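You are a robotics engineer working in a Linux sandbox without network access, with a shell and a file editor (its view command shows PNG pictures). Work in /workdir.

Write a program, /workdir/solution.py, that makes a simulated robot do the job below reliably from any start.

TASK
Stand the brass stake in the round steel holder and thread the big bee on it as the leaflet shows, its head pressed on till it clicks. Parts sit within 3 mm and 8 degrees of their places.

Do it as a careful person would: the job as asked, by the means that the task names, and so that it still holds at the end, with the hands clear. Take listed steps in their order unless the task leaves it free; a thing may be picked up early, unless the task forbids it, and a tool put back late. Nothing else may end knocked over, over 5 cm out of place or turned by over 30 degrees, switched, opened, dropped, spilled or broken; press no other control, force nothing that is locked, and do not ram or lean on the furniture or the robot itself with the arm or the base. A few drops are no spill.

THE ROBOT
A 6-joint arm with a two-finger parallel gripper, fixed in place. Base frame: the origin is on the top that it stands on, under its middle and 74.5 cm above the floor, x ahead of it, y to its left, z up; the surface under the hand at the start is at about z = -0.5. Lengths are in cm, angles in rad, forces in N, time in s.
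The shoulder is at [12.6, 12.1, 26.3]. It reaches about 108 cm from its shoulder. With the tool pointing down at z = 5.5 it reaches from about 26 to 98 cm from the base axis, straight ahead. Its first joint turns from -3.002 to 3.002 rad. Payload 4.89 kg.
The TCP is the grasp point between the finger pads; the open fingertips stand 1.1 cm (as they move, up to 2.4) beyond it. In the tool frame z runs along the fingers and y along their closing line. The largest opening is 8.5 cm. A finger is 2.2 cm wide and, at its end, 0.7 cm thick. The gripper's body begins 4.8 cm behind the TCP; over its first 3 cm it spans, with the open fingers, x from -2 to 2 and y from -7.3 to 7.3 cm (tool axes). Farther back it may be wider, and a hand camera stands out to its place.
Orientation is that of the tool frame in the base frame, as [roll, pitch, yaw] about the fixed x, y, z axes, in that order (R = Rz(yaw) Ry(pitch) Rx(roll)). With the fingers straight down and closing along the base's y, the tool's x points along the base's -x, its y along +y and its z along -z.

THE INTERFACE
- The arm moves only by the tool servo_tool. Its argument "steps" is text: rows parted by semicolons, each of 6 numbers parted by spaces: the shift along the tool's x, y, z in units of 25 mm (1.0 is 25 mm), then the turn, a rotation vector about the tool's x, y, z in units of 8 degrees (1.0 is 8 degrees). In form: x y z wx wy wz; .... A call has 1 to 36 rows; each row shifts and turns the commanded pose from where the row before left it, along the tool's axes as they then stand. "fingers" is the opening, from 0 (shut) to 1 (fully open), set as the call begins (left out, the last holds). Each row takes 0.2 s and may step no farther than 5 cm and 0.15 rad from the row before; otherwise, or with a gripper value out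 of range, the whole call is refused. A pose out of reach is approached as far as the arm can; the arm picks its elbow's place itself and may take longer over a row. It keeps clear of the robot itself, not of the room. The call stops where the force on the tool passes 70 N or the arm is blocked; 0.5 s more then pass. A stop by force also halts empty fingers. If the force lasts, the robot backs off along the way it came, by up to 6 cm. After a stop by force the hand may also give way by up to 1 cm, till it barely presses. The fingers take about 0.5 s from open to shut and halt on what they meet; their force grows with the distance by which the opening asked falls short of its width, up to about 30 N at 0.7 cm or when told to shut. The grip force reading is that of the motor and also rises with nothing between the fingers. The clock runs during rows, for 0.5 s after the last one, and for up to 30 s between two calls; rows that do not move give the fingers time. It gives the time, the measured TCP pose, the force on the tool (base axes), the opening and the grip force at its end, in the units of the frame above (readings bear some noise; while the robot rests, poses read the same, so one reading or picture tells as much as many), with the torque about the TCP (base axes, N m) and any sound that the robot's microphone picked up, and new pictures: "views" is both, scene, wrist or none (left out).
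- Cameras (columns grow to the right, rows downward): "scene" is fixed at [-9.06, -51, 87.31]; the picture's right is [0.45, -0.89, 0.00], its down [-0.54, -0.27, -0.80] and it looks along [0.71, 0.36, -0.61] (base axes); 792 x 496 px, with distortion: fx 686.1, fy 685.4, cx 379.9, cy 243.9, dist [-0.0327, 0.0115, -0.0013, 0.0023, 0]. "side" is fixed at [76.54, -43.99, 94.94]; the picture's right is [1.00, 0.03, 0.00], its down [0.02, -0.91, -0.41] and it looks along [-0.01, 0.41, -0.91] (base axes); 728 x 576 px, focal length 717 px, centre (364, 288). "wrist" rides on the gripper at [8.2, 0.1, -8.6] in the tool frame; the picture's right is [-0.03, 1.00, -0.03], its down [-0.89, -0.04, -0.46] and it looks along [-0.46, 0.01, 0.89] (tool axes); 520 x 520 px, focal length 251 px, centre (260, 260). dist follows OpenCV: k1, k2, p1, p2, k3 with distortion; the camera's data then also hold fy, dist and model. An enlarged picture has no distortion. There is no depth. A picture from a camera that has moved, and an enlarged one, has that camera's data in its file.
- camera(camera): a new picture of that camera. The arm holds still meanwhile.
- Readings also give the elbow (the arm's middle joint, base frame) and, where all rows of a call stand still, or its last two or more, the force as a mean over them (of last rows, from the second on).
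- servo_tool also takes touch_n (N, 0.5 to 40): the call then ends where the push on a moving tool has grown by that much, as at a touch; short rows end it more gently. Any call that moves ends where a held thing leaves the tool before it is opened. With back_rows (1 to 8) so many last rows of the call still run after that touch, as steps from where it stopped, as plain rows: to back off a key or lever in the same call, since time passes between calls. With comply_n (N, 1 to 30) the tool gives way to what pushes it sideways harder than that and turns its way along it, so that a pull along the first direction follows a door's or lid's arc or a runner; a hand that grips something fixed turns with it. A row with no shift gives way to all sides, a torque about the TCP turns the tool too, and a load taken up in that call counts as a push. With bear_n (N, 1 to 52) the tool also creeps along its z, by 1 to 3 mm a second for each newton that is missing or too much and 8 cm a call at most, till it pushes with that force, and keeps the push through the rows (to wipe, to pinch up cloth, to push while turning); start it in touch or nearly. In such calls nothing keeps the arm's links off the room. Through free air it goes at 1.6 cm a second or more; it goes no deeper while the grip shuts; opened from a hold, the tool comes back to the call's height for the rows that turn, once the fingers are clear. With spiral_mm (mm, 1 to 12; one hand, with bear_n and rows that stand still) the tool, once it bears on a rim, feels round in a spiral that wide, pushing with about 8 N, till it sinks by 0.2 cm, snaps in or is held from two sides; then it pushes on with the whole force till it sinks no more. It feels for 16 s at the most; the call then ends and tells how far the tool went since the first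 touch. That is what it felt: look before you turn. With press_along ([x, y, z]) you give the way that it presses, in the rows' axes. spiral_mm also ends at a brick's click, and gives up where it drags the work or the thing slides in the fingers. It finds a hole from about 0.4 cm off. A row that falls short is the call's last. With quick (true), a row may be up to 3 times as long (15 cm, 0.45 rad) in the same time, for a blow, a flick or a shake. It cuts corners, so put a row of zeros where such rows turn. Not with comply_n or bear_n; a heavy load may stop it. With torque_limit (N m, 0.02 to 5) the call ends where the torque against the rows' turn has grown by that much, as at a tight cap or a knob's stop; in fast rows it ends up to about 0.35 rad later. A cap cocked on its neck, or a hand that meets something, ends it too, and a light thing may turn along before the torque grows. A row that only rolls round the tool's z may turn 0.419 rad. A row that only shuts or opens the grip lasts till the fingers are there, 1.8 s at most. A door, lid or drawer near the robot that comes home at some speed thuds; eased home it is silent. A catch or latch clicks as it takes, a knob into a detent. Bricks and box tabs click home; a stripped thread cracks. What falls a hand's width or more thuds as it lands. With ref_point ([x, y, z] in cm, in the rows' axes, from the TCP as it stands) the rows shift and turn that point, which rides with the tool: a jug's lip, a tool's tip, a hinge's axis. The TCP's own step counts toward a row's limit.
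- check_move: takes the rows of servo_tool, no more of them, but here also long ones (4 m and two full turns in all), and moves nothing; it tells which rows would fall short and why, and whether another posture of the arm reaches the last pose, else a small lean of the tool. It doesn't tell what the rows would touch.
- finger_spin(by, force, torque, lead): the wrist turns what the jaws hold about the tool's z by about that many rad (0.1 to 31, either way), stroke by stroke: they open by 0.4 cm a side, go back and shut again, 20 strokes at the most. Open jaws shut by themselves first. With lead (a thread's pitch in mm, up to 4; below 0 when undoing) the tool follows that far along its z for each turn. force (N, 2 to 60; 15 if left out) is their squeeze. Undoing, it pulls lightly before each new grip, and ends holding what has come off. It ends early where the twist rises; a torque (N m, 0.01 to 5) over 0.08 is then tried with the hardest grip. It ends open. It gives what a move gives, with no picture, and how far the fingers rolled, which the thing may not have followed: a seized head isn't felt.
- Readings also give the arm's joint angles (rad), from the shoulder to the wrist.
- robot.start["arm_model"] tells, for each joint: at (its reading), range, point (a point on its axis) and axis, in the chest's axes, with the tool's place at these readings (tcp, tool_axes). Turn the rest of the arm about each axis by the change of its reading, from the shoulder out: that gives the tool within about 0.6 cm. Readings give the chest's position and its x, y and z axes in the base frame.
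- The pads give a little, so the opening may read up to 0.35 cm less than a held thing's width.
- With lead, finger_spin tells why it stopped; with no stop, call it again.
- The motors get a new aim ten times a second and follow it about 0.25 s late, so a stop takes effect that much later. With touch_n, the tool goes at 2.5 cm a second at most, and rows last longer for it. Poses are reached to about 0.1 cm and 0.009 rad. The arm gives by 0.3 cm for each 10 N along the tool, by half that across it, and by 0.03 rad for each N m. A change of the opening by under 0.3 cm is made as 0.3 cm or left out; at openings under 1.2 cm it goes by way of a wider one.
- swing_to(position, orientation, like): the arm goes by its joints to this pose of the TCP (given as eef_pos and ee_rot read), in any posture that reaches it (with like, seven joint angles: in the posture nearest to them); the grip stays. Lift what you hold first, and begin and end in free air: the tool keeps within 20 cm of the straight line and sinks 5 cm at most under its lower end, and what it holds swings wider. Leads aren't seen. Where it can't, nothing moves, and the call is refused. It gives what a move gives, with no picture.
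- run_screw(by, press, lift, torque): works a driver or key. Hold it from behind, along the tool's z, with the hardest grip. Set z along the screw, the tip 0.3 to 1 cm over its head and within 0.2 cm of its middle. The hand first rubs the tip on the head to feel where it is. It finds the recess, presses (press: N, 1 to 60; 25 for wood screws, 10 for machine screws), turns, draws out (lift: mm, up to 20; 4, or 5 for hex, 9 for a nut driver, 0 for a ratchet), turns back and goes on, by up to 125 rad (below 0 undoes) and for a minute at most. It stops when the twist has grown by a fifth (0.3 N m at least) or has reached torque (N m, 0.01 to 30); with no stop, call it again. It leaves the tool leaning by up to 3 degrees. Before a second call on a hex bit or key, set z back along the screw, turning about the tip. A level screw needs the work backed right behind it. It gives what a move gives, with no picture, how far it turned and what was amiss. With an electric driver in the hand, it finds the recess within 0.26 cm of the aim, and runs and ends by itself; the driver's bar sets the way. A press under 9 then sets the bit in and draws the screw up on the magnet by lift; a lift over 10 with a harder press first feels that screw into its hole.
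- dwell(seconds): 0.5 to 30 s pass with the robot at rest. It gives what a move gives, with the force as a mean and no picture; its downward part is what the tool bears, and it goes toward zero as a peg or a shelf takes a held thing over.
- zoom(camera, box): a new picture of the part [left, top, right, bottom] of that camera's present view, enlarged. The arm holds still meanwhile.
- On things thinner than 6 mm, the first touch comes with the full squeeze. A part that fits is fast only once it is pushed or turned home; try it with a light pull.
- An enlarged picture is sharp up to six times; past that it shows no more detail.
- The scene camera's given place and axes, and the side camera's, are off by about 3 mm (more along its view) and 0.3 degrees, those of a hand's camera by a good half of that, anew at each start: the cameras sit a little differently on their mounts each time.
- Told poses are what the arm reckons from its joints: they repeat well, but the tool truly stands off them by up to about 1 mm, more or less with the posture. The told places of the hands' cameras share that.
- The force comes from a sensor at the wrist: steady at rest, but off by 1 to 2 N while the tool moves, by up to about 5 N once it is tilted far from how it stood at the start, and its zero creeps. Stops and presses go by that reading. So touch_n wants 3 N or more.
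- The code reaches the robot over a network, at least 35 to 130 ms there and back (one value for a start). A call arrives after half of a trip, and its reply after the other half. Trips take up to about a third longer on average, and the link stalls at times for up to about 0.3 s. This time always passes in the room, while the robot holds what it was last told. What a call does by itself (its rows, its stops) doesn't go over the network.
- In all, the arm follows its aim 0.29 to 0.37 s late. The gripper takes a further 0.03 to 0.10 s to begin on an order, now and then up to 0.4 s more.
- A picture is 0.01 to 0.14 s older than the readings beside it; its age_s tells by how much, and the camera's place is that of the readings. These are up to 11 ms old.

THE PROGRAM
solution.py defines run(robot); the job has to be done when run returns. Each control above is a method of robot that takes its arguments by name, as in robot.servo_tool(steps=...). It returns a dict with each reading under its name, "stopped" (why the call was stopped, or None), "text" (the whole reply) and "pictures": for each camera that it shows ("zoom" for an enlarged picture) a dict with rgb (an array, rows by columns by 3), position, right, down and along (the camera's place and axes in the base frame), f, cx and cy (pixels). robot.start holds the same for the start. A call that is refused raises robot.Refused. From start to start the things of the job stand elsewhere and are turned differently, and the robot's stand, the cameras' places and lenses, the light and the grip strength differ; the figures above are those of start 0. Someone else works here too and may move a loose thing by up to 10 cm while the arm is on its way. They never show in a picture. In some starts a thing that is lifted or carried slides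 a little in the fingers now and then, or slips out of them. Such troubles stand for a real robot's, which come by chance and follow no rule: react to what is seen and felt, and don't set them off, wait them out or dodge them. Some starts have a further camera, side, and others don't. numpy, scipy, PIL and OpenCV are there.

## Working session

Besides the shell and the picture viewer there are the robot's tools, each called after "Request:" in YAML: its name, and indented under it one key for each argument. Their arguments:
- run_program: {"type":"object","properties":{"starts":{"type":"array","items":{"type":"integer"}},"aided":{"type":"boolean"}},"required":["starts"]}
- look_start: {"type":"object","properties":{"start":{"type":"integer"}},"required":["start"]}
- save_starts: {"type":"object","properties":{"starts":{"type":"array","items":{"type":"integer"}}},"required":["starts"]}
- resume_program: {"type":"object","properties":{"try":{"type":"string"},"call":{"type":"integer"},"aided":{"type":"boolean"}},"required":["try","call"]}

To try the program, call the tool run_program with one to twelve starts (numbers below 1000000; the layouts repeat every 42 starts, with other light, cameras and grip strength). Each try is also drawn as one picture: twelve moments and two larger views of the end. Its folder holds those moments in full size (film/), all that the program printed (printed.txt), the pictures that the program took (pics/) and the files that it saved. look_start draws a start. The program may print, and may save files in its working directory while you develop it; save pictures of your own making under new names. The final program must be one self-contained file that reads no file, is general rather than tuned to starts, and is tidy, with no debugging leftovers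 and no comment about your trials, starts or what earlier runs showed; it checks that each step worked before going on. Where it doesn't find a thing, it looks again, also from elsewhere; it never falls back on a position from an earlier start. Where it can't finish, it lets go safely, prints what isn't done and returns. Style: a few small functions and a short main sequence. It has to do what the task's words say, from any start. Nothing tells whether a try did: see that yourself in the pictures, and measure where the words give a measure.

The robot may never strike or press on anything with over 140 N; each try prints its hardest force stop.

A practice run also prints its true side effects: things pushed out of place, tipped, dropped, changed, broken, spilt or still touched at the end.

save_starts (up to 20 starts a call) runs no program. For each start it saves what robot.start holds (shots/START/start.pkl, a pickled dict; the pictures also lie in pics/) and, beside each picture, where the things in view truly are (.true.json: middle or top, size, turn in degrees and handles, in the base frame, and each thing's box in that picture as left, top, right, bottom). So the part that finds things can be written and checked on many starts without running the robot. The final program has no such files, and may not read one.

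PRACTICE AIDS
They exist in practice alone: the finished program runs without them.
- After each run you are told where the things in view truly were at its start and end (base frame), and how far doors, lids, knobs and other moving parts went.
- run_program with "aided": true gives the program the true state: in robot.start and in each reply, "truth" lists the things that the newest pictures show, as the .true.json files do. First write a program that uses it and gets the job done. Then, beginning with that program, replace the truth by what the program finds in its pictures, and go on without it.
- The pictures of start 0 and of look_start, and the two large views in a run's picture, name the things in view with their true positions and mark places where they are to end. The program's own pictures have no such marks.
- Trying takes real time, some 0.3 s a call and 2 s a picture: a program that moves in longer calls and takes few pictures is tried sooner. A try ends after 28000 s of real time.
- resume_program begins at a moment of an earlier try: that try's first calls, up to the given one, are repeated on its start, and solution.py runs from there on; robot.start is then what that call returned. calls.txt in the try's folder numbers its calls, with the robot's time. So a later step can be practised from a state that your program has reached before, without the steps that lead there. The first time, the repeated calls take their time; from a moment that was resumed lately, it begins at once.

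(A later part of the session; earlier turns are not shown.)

Request:
run_program:
  starts: [12600,12601,12602,12603,12604,12605,12606,12607,12608,12609,12610,12611]

```text
start 12600: the program ran to its end; ended at 387 s after 233 calls; force stops 0; side effects: none; picture: runs/065_start12600/film.png
truly, at the start (base frame, cm): round steel holder middle [75.7, 5.4, 1.1], turned -69.0 degrees; brass stake middle [89.5, 6.4, 8.0], turned -31.0 degrees; tapered tail bead middle [57.9, 14.6, 0.4], turned 52.0 degrees; flat bead middle [62.8, 6.7, -0.1], turned 123.0 degrees; flat bead middle [83.9, -11.0, -0.1], turned 144.0 degrees; flat bead middle [57.8, -8.6, -0.1], turned 143.0 degrees; pair of large wings middle [98.0, -3.2, 0.0], turned -11.0 degrees; barrel bead middle [60.8, -2.8, 0.2], turned 103.0 degrees; bee head middle [83.1, -5.0, 0.6], turned -157.0 degrees; cutter leaflet middle [34.7, 31.2, 12.6], turned -2.0 degrees; can strip middle [41.4, 13.0, 0.6], turned -15.0 degrees; strip rest middle [41.4, 13.0, 0.0], turned -15.0 degrees; round punch middle [24.5, 15.2, 2.4], turned -2.0 degrees; thumb nut middle [55.5, 8.5, 0.1], turned 97.0 degrees; round punch middle [24.3, 10.6, 2.4], turned -2.0 degrees; cutter die middle [43.2, 1.4, 1.9], turned -30.0 degrees
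truly, at the end (base frame, cm): round steel holder middle [75.7, 5.4, 1.1], turned -69.0 degrees; brass stake middle [75.6, 5.6, 8.0], turned -40.0 degrees; tapered tail bead middle [75.6, 5.7, 7.9], turned 58.0 degrees; flat bead middle [75.6, 5.7, 9.5], turned 133.0 degrees; flat bead middle [75.6, 5.8, 10.6], turned 165.0 degrees; flat bead middle [75.6, 5.8, 11.7], turned 165.0 degrees; pair of large wings middle [75.5, 6.7, 12.8], turned 1.0 degrees; barrel bead middle [75.5, 5.9, 14.1], turned 114.0 degrees; bee head middle [75.5, 5.9, 16.6], turned 1.0 degrees; bee leaflet middle [87.6, 23.3, 12.6], turned -3.0 degrees; wooden stake rest middle [89.3, 6.2, 0.9], turned -5.0 degrees; thumb nut middle [55.5, 8.5, 0.1], turned 97.0 degrees; thumb nut middle [57.1, 1.3, 0.1], turned 98.0 degrees

start 12601: the program ran to its end; ended at 387 s after 232 calls; force stops 0; side effects: none; picture: runs/065_start12601/film.png
truly, at the start (base frame, cm): round steel holder middle [74.0, -5.9, 1.0], turned 64.0 degrees; brass stake middle [80.8, -14.4, 7.9], turned 6.0 degrees; tapered tail bead middle [97.7, -13.7, 0.3], turned 137.0 degrees; flat bead middle [88.1, -23.5, -0.2], turned 120.0 degrees; flat bead middle [61.2, 3.4, -0.2], turned -90.0 degrees; flat bead middle [60.3, -4.7, -0.2], turned 84.0 degrees; pair of large wings middle [57.0, -16.5, -0.1], turned -19.0 degrees; barrel bead middle [90.5, -5.6, 0.1], turned -137.0 degrees; bee head middle [68.9, -22.0, 0.5], turned -13.0 degrees; thumb nut middle [55.3, -10.4, 0.0], turned 44.0 degrees; thumb nut middle [54.0, -3.1, 0.0], turned 61.0 degrees; guide plate middle [36.4, -15.3, 0.0], turned -19.0 degrees; cutter die middle [35.6, -4.5, 1.8], turned -30.0 degrees; can strip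 middle [43.2, 7.3, 0.5], turned -1.0 degrees; strip rest middle [43.2, 7.3, -0.1], turned -1.0 degrees; wooden stake rest middle [80.9, -14.2, 0.8], turned -38.0 degrees
truly, at the end (base frame, cm): round steel holder middle [74.0, -5.9, 1.0], turned 64.0 degrees; brass stake middle [74.1, -6.1, 7.9], turned 9.0 degrees; tapered tail bead middle [74.2, -6.1, 7.9], turned -96.0 degrees; flat bead middle [74.2, -6.2, 11.6], turned 129.0 degrees; flat bead middle [74.1, -6.1, 10.5], turned -100.0 degrees; flat bead middle [74.1, -6.1, 9.4], turned 79.0 degrees; pair of large wings middle [74.5, -5.5, 12.8], turned -21.0 degrees; barrel bead middle [74.2, -6.3, 14.0], turned -139.0 degrees; bee head middle [74.3, -6.3, 16.5], turned -22.0 degrees; wooden stake rest middle [80.9, -14.3, 0.8], turned -38.0 degrees; bee leaflet middle [83.6, 13.7, 12.5], turned -13.0 degrees; thumb nut middle [55.3, -10.4, 0.0], turned 44.0 degrees; thumb nut middle [54.0, -3.1, 0.0], turned 61.0 degrees

start 12602: the program ran to its end; ended at 497 s after 281 calls; force stops 0; side effects: none; picture: runs/065_start12602/film.png
truly, at the start (base frame, cm): round steel holder middle [61.7, -2.3, 1.1], turned -151.0 degrees; brass stake middle [75.7, 7.7, 8.0], turned 32.0 degrees; tapered tail bead middle [81.6, -2.7, 0.4], turned -176.0 degrees; flat bead middle [78.5, 23.0, -0.1], turned 47.0 degrees; flat bead middle [63.0, 15.3, -0.1], turned -82.0 degrees; flat bead middle [55.4, 22.2, -0.1], turned -76.0 degrees; pair of large wings middle [67.9, 12.4, 0.0], turned 90.0 degrees; barrel bead middle [79.2, 2.1, 0.2], turned 34.0 degrees; bee head middle [60.2, 10.3, 0.6], turned -17.0 degrees; thumb nut middle [50.7, 0.7, 0.1], turned 96.0 degrees; guide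 plate middle [36.3, -3.3, 0.1], turned 2.0 degrees; cutter die middle [35.8, 8.6, 1.9], turned 4.0 degrees; thumb nut middle [53.6, 12.6, 0.1], turned 76.0 degrees; round punch middle [19.9, -5.4, 2.4], turned 2.0 degrees
truly, at the end (base frame, cm): round steel holder middle [61.7, -2.3, 1.1], turned -151.0 degrees; brass stake middle [61.8, -2.5, 8.0], turned 7.0 degrees; tapered tail bead middle [61.8, -2.6, 8.0], turned 124.0 degrees; flat bead middle [61.8, -2.6, 9.5], turned -15.0 degrees; flat bead middle [61.8, -2.6, 10.6], turned -101.0 degrees; flat bead middle [61.8, -2.7, 11.7], turned -106.0 degrees; pair of large wings middle [61.5, -3.5, 12.8], turned 160.0 degrees; barrel bead middle [61.8, -2.8, 14.1], turned 35.0 degrees; bee head middle [61.9, -2.8, 16.6], turned 159.0 degrees; wooden stake rest middle [75.9, 7.6, 0.9], turned 35.0 degrees; thumb nut middle [50.7, 0.7, 0.1], turned 96.0 degrees; thumb nut middle [53.6, 12.6, 0.1], turned 76.0 degrees; guide plate middle [36.3, -3.3, 0.1], turned 2.0 degrees
Setback: the tail bead is no longer where it was seen.

start 12603: the program ran to its end; ended at 516 s after 307 calls; force stops 0; side effects: none; picture: runs/065_start12603/film.png
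truly, at the start (base frame, cm): round steel holder middle [60.8, 0.9, 0.9], turned -84.0 degrees; brass stake middle [84.5, 24.3, 7.8], turned -18.0 degrees; tapered tail bead middle [75.8, 23.4, 0.2], turned 83.0 degrees; flat bead middle [67.7, 19.1, -0.2], turned -30.0 degrees; flat bead middle [58.6, 29.4, -0.2], turned 140.0 degrees; flat bead middle [69.5, 25.3, -0.2], turned 41.0 degrees; pair of large wings middle [74.3, 11.2, -0.2], turned -3.0 degrees; barrel bead middle [89.8, 21.4, 0.0], turned -6.0 degrees; bee head middle [53.3, 23.9, 0.4], turned 154.0 degrees; guide plate middle [43.8, 1.2, -0.1], turned 21.0 degrees; thumb nut middle [56.7, 9.2, -0.1], turned 97.0 degrees; round punch middle [25.4, -2.3, 2.2], turned 7.0 degrees; cutter die middle [40.1, 13.1, 1.7], turned 2.0 degrees; round punch middle [24.8, 2.2, 2.2], turned 7.0 degrees; thumb nut middle [59.5, 13.9, -0.1], turned 48.0 degrees; round punch middle [24.2, 6.8, 2.2], turned 7.0 degrees
truly, at the end (base frame, cm): round steel holder middle [60.8, 0.9, 0.9], turned -84.0 degrees; brass stake middle [60.6, 0.8, 7.8], turned -39.0 degrees; tapered tail bead middle [60.7, 0.9, 7.8], turned 68.0 degrees; flat bead middle [60.5, 0.7, 11.5], turned -50.0 degrees; flat bead middle [60.6, 0.8, 10.4], turned 111.0 degrees; flat bead middle [60.6, 0.8, 9.3], turned 74.0 degrees; pair of large wings middle [60.7, 1.5, 12.7], turned -11.0 degrees; barrel bead middle [60.4, 0.7, 14.0], turned -22.0 degrees; bee head middle [60.3, 0.7, 16.5], turned -10.0 degrees; thumb nut middle [56.7, 9.2, -0.1], turned 97.0 degrees; guide plate middle [43.8, 1.2, -0.1], turned 21.0 degrees; thumb nut middle [59.5, 13.9, -0.1], turned 48.0 degrees; cutter die middle [40.1, 13.1, 1.7], turned 2.0 degrees
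Setback: the fingers missed the yellow flat bead.

start 12604: the program ran to its end; ended at 407 s after 235 calls; force stops 0; side effects: none; picture: runs/065_start12604/film.png
truly, at the start (base frame, cm): round steel holder middle [76.4, 9.3, 0.9], turned -37.0 degrees; brass stake middle [86.9, 10.2, 7.8], turned -51.0 degrees; tapered tail bead middle [61.9, -4.0, 0.2], turned -41.0 degrees; flat bead middle [80.5, -1.8, -0.3], turned 1.0 degrees; flat bead middle [98.1, -1.9, -0.3], turned 30.0 degrees; flat bead middle [95.5, 10.1, -0.3], turned 147.0 degrees; pair of large wings middle [82.6, -9.9, -0.2], turned -162.0 degrees; barrel bead middle [62.3, 10.0, 0.0], turned 163.0 degrees; bee head middle [69.9, -3.2, 0.4], turned 115.0 degrees; guide plate middle [40.9, -10.5, -0.1], turned -4.0 degrees; round punch middle [24.5, -12.1, 2.2], turned 1.0 degrees; round punch middle [24.3, -7.5, 2.2], turned 1.0 degrees; round punch middle [24.2, -2.9, 2.2], turned 1.0 degrees; cutter die middle [39.9, 2.4, 1.7], turned 1.0 degrees; round punch middle [24.1, 1.7, 2.2], turned 1.0 degrees; punch stand middle [24.2, -0.6, 0.0], turned 1.0 degrees
truly, at the end (base frame, cm): round steel holder middle [76.4, 9.3, 0.9], turned -37.0 degrees; brass stake middle [76.5, 9.1, 7.7], turned -50.0 degrees; tapered tail bead middle [76.6, 9.0, 7.7], turned -20.0 degrees; flat bead middle [76.6, 9.0, 11.5], turned 11.0 degrees; flat bead middle [76.6, 9.0, 10.4], turned 149.0 degrees; flat bead middle [76.6, 9.0, 9.3], turned 146.0 degrees; pair of large wings middle [76.6, 8.1, 12.6], turned 180.0 degrees; barrel bead middle [76.6, 8.9, 13.9], turned 164.0 degrees; bee head middle [76.7, 8.8, 16.4], turned 179.0 degrees; thumb nut middle [61.1,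 3.1, -0.1], turned 89.0 degrees; wooden stake rest middle [86.8, 10.3, 0.7], turned -9.0 degrees; bee leaflet middle [84.0, 27.1, 12.4], turned 4.0 degrees; thumb nut middle [56.3, 0.2, -0.1], turned 82.0 degrees; can strip middle [43.3, 12.4, 0.4], turned 15.0 degrees; strip rest middle [43.3, 12.4, -0.2], turned 15.0 degrees

start 12605: the program ran to its end; ended at 549 s after 301 calls; force stops 0; side effects: none; picture: runs/065_start12605/film.png
truly, at the start (base frame, cm): round steel holder middle [79.0, 13.2, 1.7], turned -91.0 degrees; brass stake middle [91.6, 4.6, 8.6], turned 4.0 degrees; tapered tail bead middle [68.1, 10.3, 1.0], turned 78.0 degrees; flat bead middle [84.7, -9.6, 0.5], turned 35.0 degrees; flat bead middle [70.7, -6.6, 0.5], turned -64.0 degrees; flat bead middle [98.8, 3.2, 0.5], turned 160.0 degrees; pair of large wings middle [77.4, 3.1, 0.6], turned -12.0 degrees; barrel bead middle [77.5, -9.1, 0.8], turned -6.0 degrees; bee head middle [97.5, 14.7, 1.2], turned 46.0 degrees; thumb nut middle [63.1, 2.9, 0.7], turned 58.0 degrees; thumb nut middle [61.6, 10.4, 0.7], turned 68.0 degrees; guide plate middle [49.4, -6.0, 0.7], turned -4.0 degrees; cutter die middle [47.3, 5.6, 2.5], turned -7.0 degrees; can strip middle [44.6, 16.5, 1.2], turned -16.0 degrees; strip rest middle [44.6, 16.5, 0.6], turned -16.0 degrees; round punch middle [27.5, -0.2, 3.0], turned -5.0 degrees
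truly, at the end (base frame, cm): round steel holder middle [79.0, 13.2, 1.7], turned -91.0 degrees; brass stake middle [79.2, 13.1, 8.6], turned 20.0 degrees; tapered tail bead middle [79.2, 13.1, 8.6], turned -53.0 degrees; flat bead middle [79.4, 13.1, 12.3], turned 55.0 degrees; flat bead middle [79.3, 13.1, 11.2], turned -44.0 degrees; flat bead middle [79.3, 13.1, 10.1], turned 32.0 degrees; pair of large wings middle [79.4, 13.9, 13.5], turned 0.0 degrees; barrel bead middle [79.4, 13.1, 14.7], turned 14.0 degrees; bee head middle [79.5, 13.1, 17.2], turned 1.0 degrees; wooden stake rest middle [91.7, 4.8, 1.5], turned -43.0 degrees; bee leaflet middle [92.8, 29.7, 13.2], turned -5.0 degrees; thumb nut middle [63.1, 2.9, 0.7], turned 58.0 degrees; thumb nut middle [61.6, 10.4, 0.7], turned 68.0 degrees
Setback: the tail bead is no longer where it was seen.

start 12606: the program ran to its end; ended at 450 s after 281 calls; force stops 0; side effects: none; picture: runs/065_start12606/film.png
truly, at the start (base frame, cm): round steel holder middle [75.4, 29.2, 1.2], turned -180.0 degrees; brass stake middle [83.7, 35.2, 8.1], turned 64.0 degrees; tapered tail bead middle [68.4, 18.7, 0.5], turned 158.0 degrees; flat bead middle [88.7, 27.1, 0.0], turned -174.0 degrees; flat bead middle [66.7, 12.3, 0.0], turned -84.0 degrees; flat bead middle [85.9, 12.3, 0.0], turned 62.0 degrees; pair of large wings middle [76.9, 20.1, 0.1], turned -14.0 degrees; barrel bead middle [63.9, 29.2, 0.3], turned 142.0 degrees; bee head middle [98.2, 31.4, 0.7], turned -53.0 degrees; cutter die middle [44.5, 15.8, 2.0], turned 11.0 degrees; can strip middle [41.7, 25.5, 0.7], turned 22.0 degrees; strip rest middle [41.7, 25.5, 0.1], turned 22.0 degrees; cutter leaflet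 middle [30.2, 38.7, 12.7], turned 15.0 degrees; round punch middle [26.4, 16.0, 2.5], turned 15.0 degrees; round punch middle [27.6, 11.5, 2.5], turned 15.0 degrees; round punch middle [25.2, 20.4, 2.5], turned 15.0 degrees
truly, at the end (base frame, cm): round steel holder middle [75.4, 29.2, 1.2], turned -180.0 degrees; brass stake middle [75.3, 29.3, 8.1], turned 64.0 degrees; tapered tail bead middle [75.3, 29.3, 8.1], turned 168.0 degrees; flat bead middle [75.2, 29.3, 9.6], turned -121.0 degrees; flat bead middle [75.3, 29.3, 10.7], turned -73.0 degrees; flat bead middle [75.2, 29.3, 11.8], turned 72.0 degrees; pair of large wings middle [75.0, 30.1, 13.0], turned 10.0 degrees; barrel bead middle [75.2, 29.3, 14.2], turned 142.0 degrees; bee head middle [75.1, 29.4, 16.7], turned 11.0 degrees; bee leaflet middle [79.3, 52.2, 12.7], turned 17.0 degrees; wooden stake rest middle [83.6, 35.3, 1.0], turned 12.0 degrees; thumb nut middle [58.0, 28.5, 0.2], turned 51.0 degrees; thumb nut middle [60.3, 16.0, 0.2], turned 119.0 degrees
Setback: the fingers missed the yellow flat bead.

start 12607: the program ran to its end; ended at 491 s after 295 calls; force stops 0; side effects: none; picture: runs/065_start12607/film.png
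truly, at the start (base frame, cm): round steel holder middle [104.2, 21.2, 1.2], turned -140.0 degrees; brass stake middle [87.0, 18.5, 8.1], turned -5.0 degrees; tapered tail bead middle [68.7, 16.7, 0.5], turned -82.0 degrees; flat bead middle [95.6, 3.0, 0.1], turned 17.0 degrees; flat bead middle [86.6, 24.9, 0.1], turned 125.0 degrees; flat bead middle [79.3, 14.2, 0.1], turned 67.0 degrees; pair of large wings middle [78.7, 5.8, 0.2], turned -69.0 degrees; barrel bead middle [84.8, 2.1, 0.3], turned -132.0 degrees; bee head middle [70.3, 26.5, 0.7], turned 25.0 degrees; guide plate middle [48.3, 3.6, 0.2], turned 2.0 degrees; thumb nut middle [66.0, 9.2, 0.2], turned 40.0 degrees; round punch middle [31.3, -1.1, 2.5], turned 5.0 degrees; cutter die middle [46.7, 12.8, 2.0], turned 5.0 degrees; round punch middle [30.9, 3.5, 2.5], turned 5.0 degrees; round punch middle [30.5, 8.0, 2.5], turned 5.0 degrees
truly, at the end (base frame, cm): round steel holder middle [104.2, 21.2, 1.2], turned -140.0 degrees; brass stake middle [104.1, 21.4, 8.1], turned -1.0 degrees; tapered tail bead middle [104.0, 21.4, 8.1], turned 128.0 degrees; flat bead middle [104.0, 21.4, 9.7], turned -52.0 degrees; flat bead middle [104.0, 21.5, 10.8], turned 27.0 degrees; flat bead middle [103.9, 21.5, 11.8], turned -28.0 degrees; pair of large wings middle [104.3, 20.8, 13.1], turned -160.0 degrees; barrel bead middle [103.9, 21.6, 14.3], turned 88.0 degrees; bee head middle [103.9, 21.7, 16.8], turned -161.0 degrees; bee leaflet middle [85.2, 42.9, 12.8], turned 6.0 degrees; wooden stake rest middle [87.0, 18.3, 1.0], turned -5.0 degrees
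Setback: the yellow flat bead is no longer where it was seen.

start 12608: the program ran to its end; ended at 610 s after 399 calls; force stops 0; side effects: none; picture: runs/065_start12608/film.png
truly, at the start (base frame, cm): round steel holder middle [80.3, 28.7, 1.4], turned 21.0 degrees; brass stake middle [91.3, 26.0, 8.3], turned -37.0 degrees; tapered tail bead middle [94.4, 39.4, 0.7], turned -22.0 degrees; flat bead middle [96.6, 17.1, 0.3], turned 83.0 degrees; flat bead middle [75.4, 12.3, 0.3], turned 64.0 degrees; flat bead middle [65.0, 35.2, 0.3], turned 21.0 degrees; pair of large wings middle [85.4, 13.9, 0.4], turned -90.0 degrees; barrel bead middle [66.0, 24.4, 0.5], turned -123.0 degrees; bee head middle [91.7, 16.7, 0.9], turned -41.0 degrees; round punch middle [33.1, 0.2, 2.7], turned 10.0 degrees; guide plate middle [49.1, 2.5, 0.4], turned 15.0 degrees; round punch middle [32.3, 4.7, 2.7], turned 10.0 degrees; round punch middle [31.5, 9.2, 2.7], turned 10.0 degrees; punch stand middle [31.1, 11.5, 0.5], turned 10.0 degrees; round punch middle [30.6, 13.7, 2.7], turned 10.0 degrees
truly, at the end (base frame, cm): round steel holder middle [80.3, 28.7, 1.4], turned 21.0 degrees; brass stake middle [80.4, 28.9, 8.3], turned -37.0 degrees; tapered tail bead middle [80.4, 29.0, 8.3], turned -24.0 degrees; flat bead middle [80.5, 29.0, 9.9], turned -158.0 degrees; flat bead middle [80.5, 29.0, 10.9], turned 74.0 degrees; flat bead middle [80.5, 29.0, 12.0], turned 11.0 degrees; pair of large wings middle [80.6, 28.2, 13.2], turned -170.0 degrees; barrel bead middle [80.5, 29.1, 14.5], turned -122.0 degrees; bee head middle [80.6, 29.2, 17.0], turned -172.0 degrees; wooden stake rest middle [91.1, 26.0, 1.2], turned 7.0 degrees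; thumb nut middle [61.6, 20.2, 0.4], turned 92.0 degrees; thumb nut middle [66.7, 8.3, 0.4], turned 80.0 degrees; bee leaflet middle [85.0, 53.4, 13.0], turned 14.0 degrees
Setback: the head is no longer where it was seen.

start 12609: the program ran to its end; ended at 409 s after 250 calls; force stops 0; side effects: none; picture: runs/065_start12609/film.png
truly, at the start (base frame, cm): round steel holder middle [11.2, -75.7, 1.7], turned 73.0 degrees; brass stake middle [9.5, -89.1, 8.6], turned -115.0 degrees; tapered tail bead middle [19.4, -64.2, 1.0], turned -138.0 degrees; flat bead middle [14.9, -97.8, 0.5], turned 31.0 degrees; flat bead middle [18.5, -92.7, 0.5], turned -168.0 degrees; flat bead middle [14.6, -66.9, 0.5], turned -52.0 degrees; pair of large wings middle [-2.2, -69.8, 0.6], turned 155.0 degrees; barrel bead middle [1.0, -77.8, 0.8], turned 148.0 degrees; bee head middle [-1.1, -89.8, 1.2], turned -142.0 degrees; cutter leaflet middle [34.3, -33.5, 13.2], turned -90.0 degrees; round punch middle [17.9, -24.1, 3.0], turned -90.0 degrees; can strip middle [17.5, -40.6, 1.2], turned -90.0 degrees; strip rest middle [17.5, -40.6, 0.6], turned -90.0 degrees; round punch middle [13.3, -24.1, 3.0], turned -90.0 degrees; round punch middle [8.7, -24.1, 3.0], turned -90.0 degrees; cutter die middle [7.9, -42.1, 2.5], turned -81.0 degrees
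truly, at the end (base frame, cm): round steel holder middle [11.2, -75.7, 1.7], turned 73.0 degrees; brass stake middle [11.0, -75.8, 8.5], turned -114.0 degrees; tapered tail bead middle [11.0, -75.7, 8.5], turned -133.0 degrees; flat bead middle [10.8, -75.8, 12.3], turned 30.0 degrees; flat bead middle [10.9, -75.8, 11.2], turned -27.0 degrees; flat bead middle [10.9, -75.8, 10.1], turned -64.0 degrees; pair of large wings middle [9.9, -75.7, 13.4], turned 80.0 degrees; barrel bead middle [10.7, -75.9, 14.7], turned 117.0 degrees; bee head middle [10.7, -75.9, 17.2], turned 80.0 degrees; wooden stake rest middle [9.4, -89.1, 1.5], turned -115.0 degrees; bee leaflet middle [33.2, -82.0, 13.2], turned -92.0 degrees; thumb nut middle [5.1, -58.8, 0.7], turned -30.0 degrees; thumb nut middle [16.8, -58.5, 0.7], turned -37.0 degrees

start 12610: the program ran to its end; ended at 679 s after 411 calls; force stops 0; side effects: none; picture: runs/065_start12610/film.png
truly, at the start (base frame, cm): round steel holder middle [-1.4, 76.8, 1.6], turned 152.0 degrees; brass stake middle [5.2, 91.8, 8.5], turned 83.0 degrees; tapered tail bead middle [10.3, 72.4, 0.9], turned 11.0 degrees; flat bead middle [14.2, 80.7, 0.5], turned 54.0 degrees; flat bead middle [-1.8, 65.2, 0.5], turned -171.0 degrees; flat bead middle [20.0, 79.7, 0.5], turned -10.0 degrees; pair of large wings middle [21.5, 92.0, 0.6], turned -11.0 degrees; barrel bead middle [22.1, 70.7, 0.7], turned 107.0 degrees; bee head middle [0.5, 85.8, 1.1], turned -30.0 degrees; guide plate middle [16.3, 49.4, 0.6], turned 56.0 degrees; round punch middle [12.7, 30.6, 2.9], turned 78.0 degrees; thumb nut middle [17.2, 65.8, 0.6], turned 138.0 degrees; cutter die middle [3.9, 49.4, 2.4], turned 78.0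 degrees; round punch middle [3.7, 32.5, 2.9], turned 78.0 degrees; thumb nut middle [6.3, 65.3, 0.6], turned -146.0 degrees; punch stand middle [1.5, 33.0, 0.7], turned 78.0 degrees
truly, at the end (base frame, cm): round steel holder middle [-1.4, 76.8, 1.6], turned 152.0 degrees; brass stake middle [-1.4, 77.1, 8.5], turned 93.0 degrees; tapered tail bead middle [-1.4, 77.0, 8.5], turned 20.0 degrees; flat bead middle [-1.4, 77.1, 10.1], turned -154.0 degrees; flat bead middle [-1.4, 77.2, 11.1], turned -168.0 degrees; flat bead middle [-1.4, 77.2, 12.2], turned 22.0 degrees; pair of large wings middle [-2.2, 77.2, 13.4], turned 90.0 degrees; barrel bead middle [-1.3, 77.3, 14.7], turned 127.0 degrees; bee head middle [-1.4, 77.4, 17.2], turned 90.0 degrees; bee leaflet middle [-14.4, 91.2, 13.2], turned 80.0 degrees; thumb nut middle [6.3, 65.3, 0.6], turned -146.0 degrees; wooden stake rest middle [5.2, 92.0, 1.4], turned 61.0 degrees; can strip middle [-5.9, 51.4, 1.2], turned 78.0 degrees; strip rest middle [-5.9, 51.4, 0.5], turned 78.0 degrees; cutter leaflet middle [-23.8, 48.1, 13.2], turned 78.0 degrees; thumb nut middle [17.2, 65.8, 0.6], turned 138.0 degrees
Setback: the pair of wings slipped out of the fingers.
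Setback: the yellow flat bead slipped out of the fingers.
Setback: the yellow flat bead slipped out of the fingers.

start 12611: the program ran to its end; ended at 397 s after 231 calls; force stops 0; side effects: none; picture: runs/065_start12611/film.png
truly, at the start (base frame, cm): round steel holder middle [28.4, -64.4, 0.9], turned -52.0 degrees; brass stake middle [32.7, -71.4, 7.8], turned -21.0 degrees; tapered tail bead middle [32.9, -54.8, 0.2], turned 51.0 degrees; flat bead middle [20.5, -62.5, -0.3], turned 49.0 degrees; flat bead middle [17.2, -70.3, -0.3], turned 170.0 degrees; flat bead middle [27.3, -51.0, -0.3], turned -141.0 degrees; pair of large wings middle [12.5, -62.2, -0.2], turned 117.0 degrees; barrel bead middle [41.7, -75.6, 0.0], turned 68.0 degrees; bee head middle [34.2, -82.9, 0.4], turned -76.0 degrees
truly, at the end (base frame, cm): round steel holder middle [28.4, -64.4, 0.9], turned -52.0 degrees; brass stake middle [28.4, -64.6, 7.7], turned -22.0 degrees; tapered tail bead middle [28.4, -64.7, 7.7], turned 47.0 degrees; flat bead middle [28.4, -64.8, 11.5], turned 29.0 degrees; flat bead middle [28.4, -64.8, 10.4], turned 180.0 degrees; flat bead middle [28.4, -64.7, 9.3], turned -138.0 degrees; pair of large wings middle [27.6, -65.0, 12.6], turned 99.0 degrees; barrel bead middle [28.4, -64.9, 13.9], turned 57.0 degrees; bee head middle [28.4, -65.0, 16.4], turned 101.0 degrees; bee leaflet middle [53.4, -60.8, 12.4], turned -77.0 degrees; wooden stake rest middle [32.9, -71.3, 0.7], turned -73.0 degrees; thumb nut middle [21.0, -46.0, -0.1], turned 51.0 degrees; thumb nut middle [14.6, -49.7, -0.1], turned -18.0 degrees
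```

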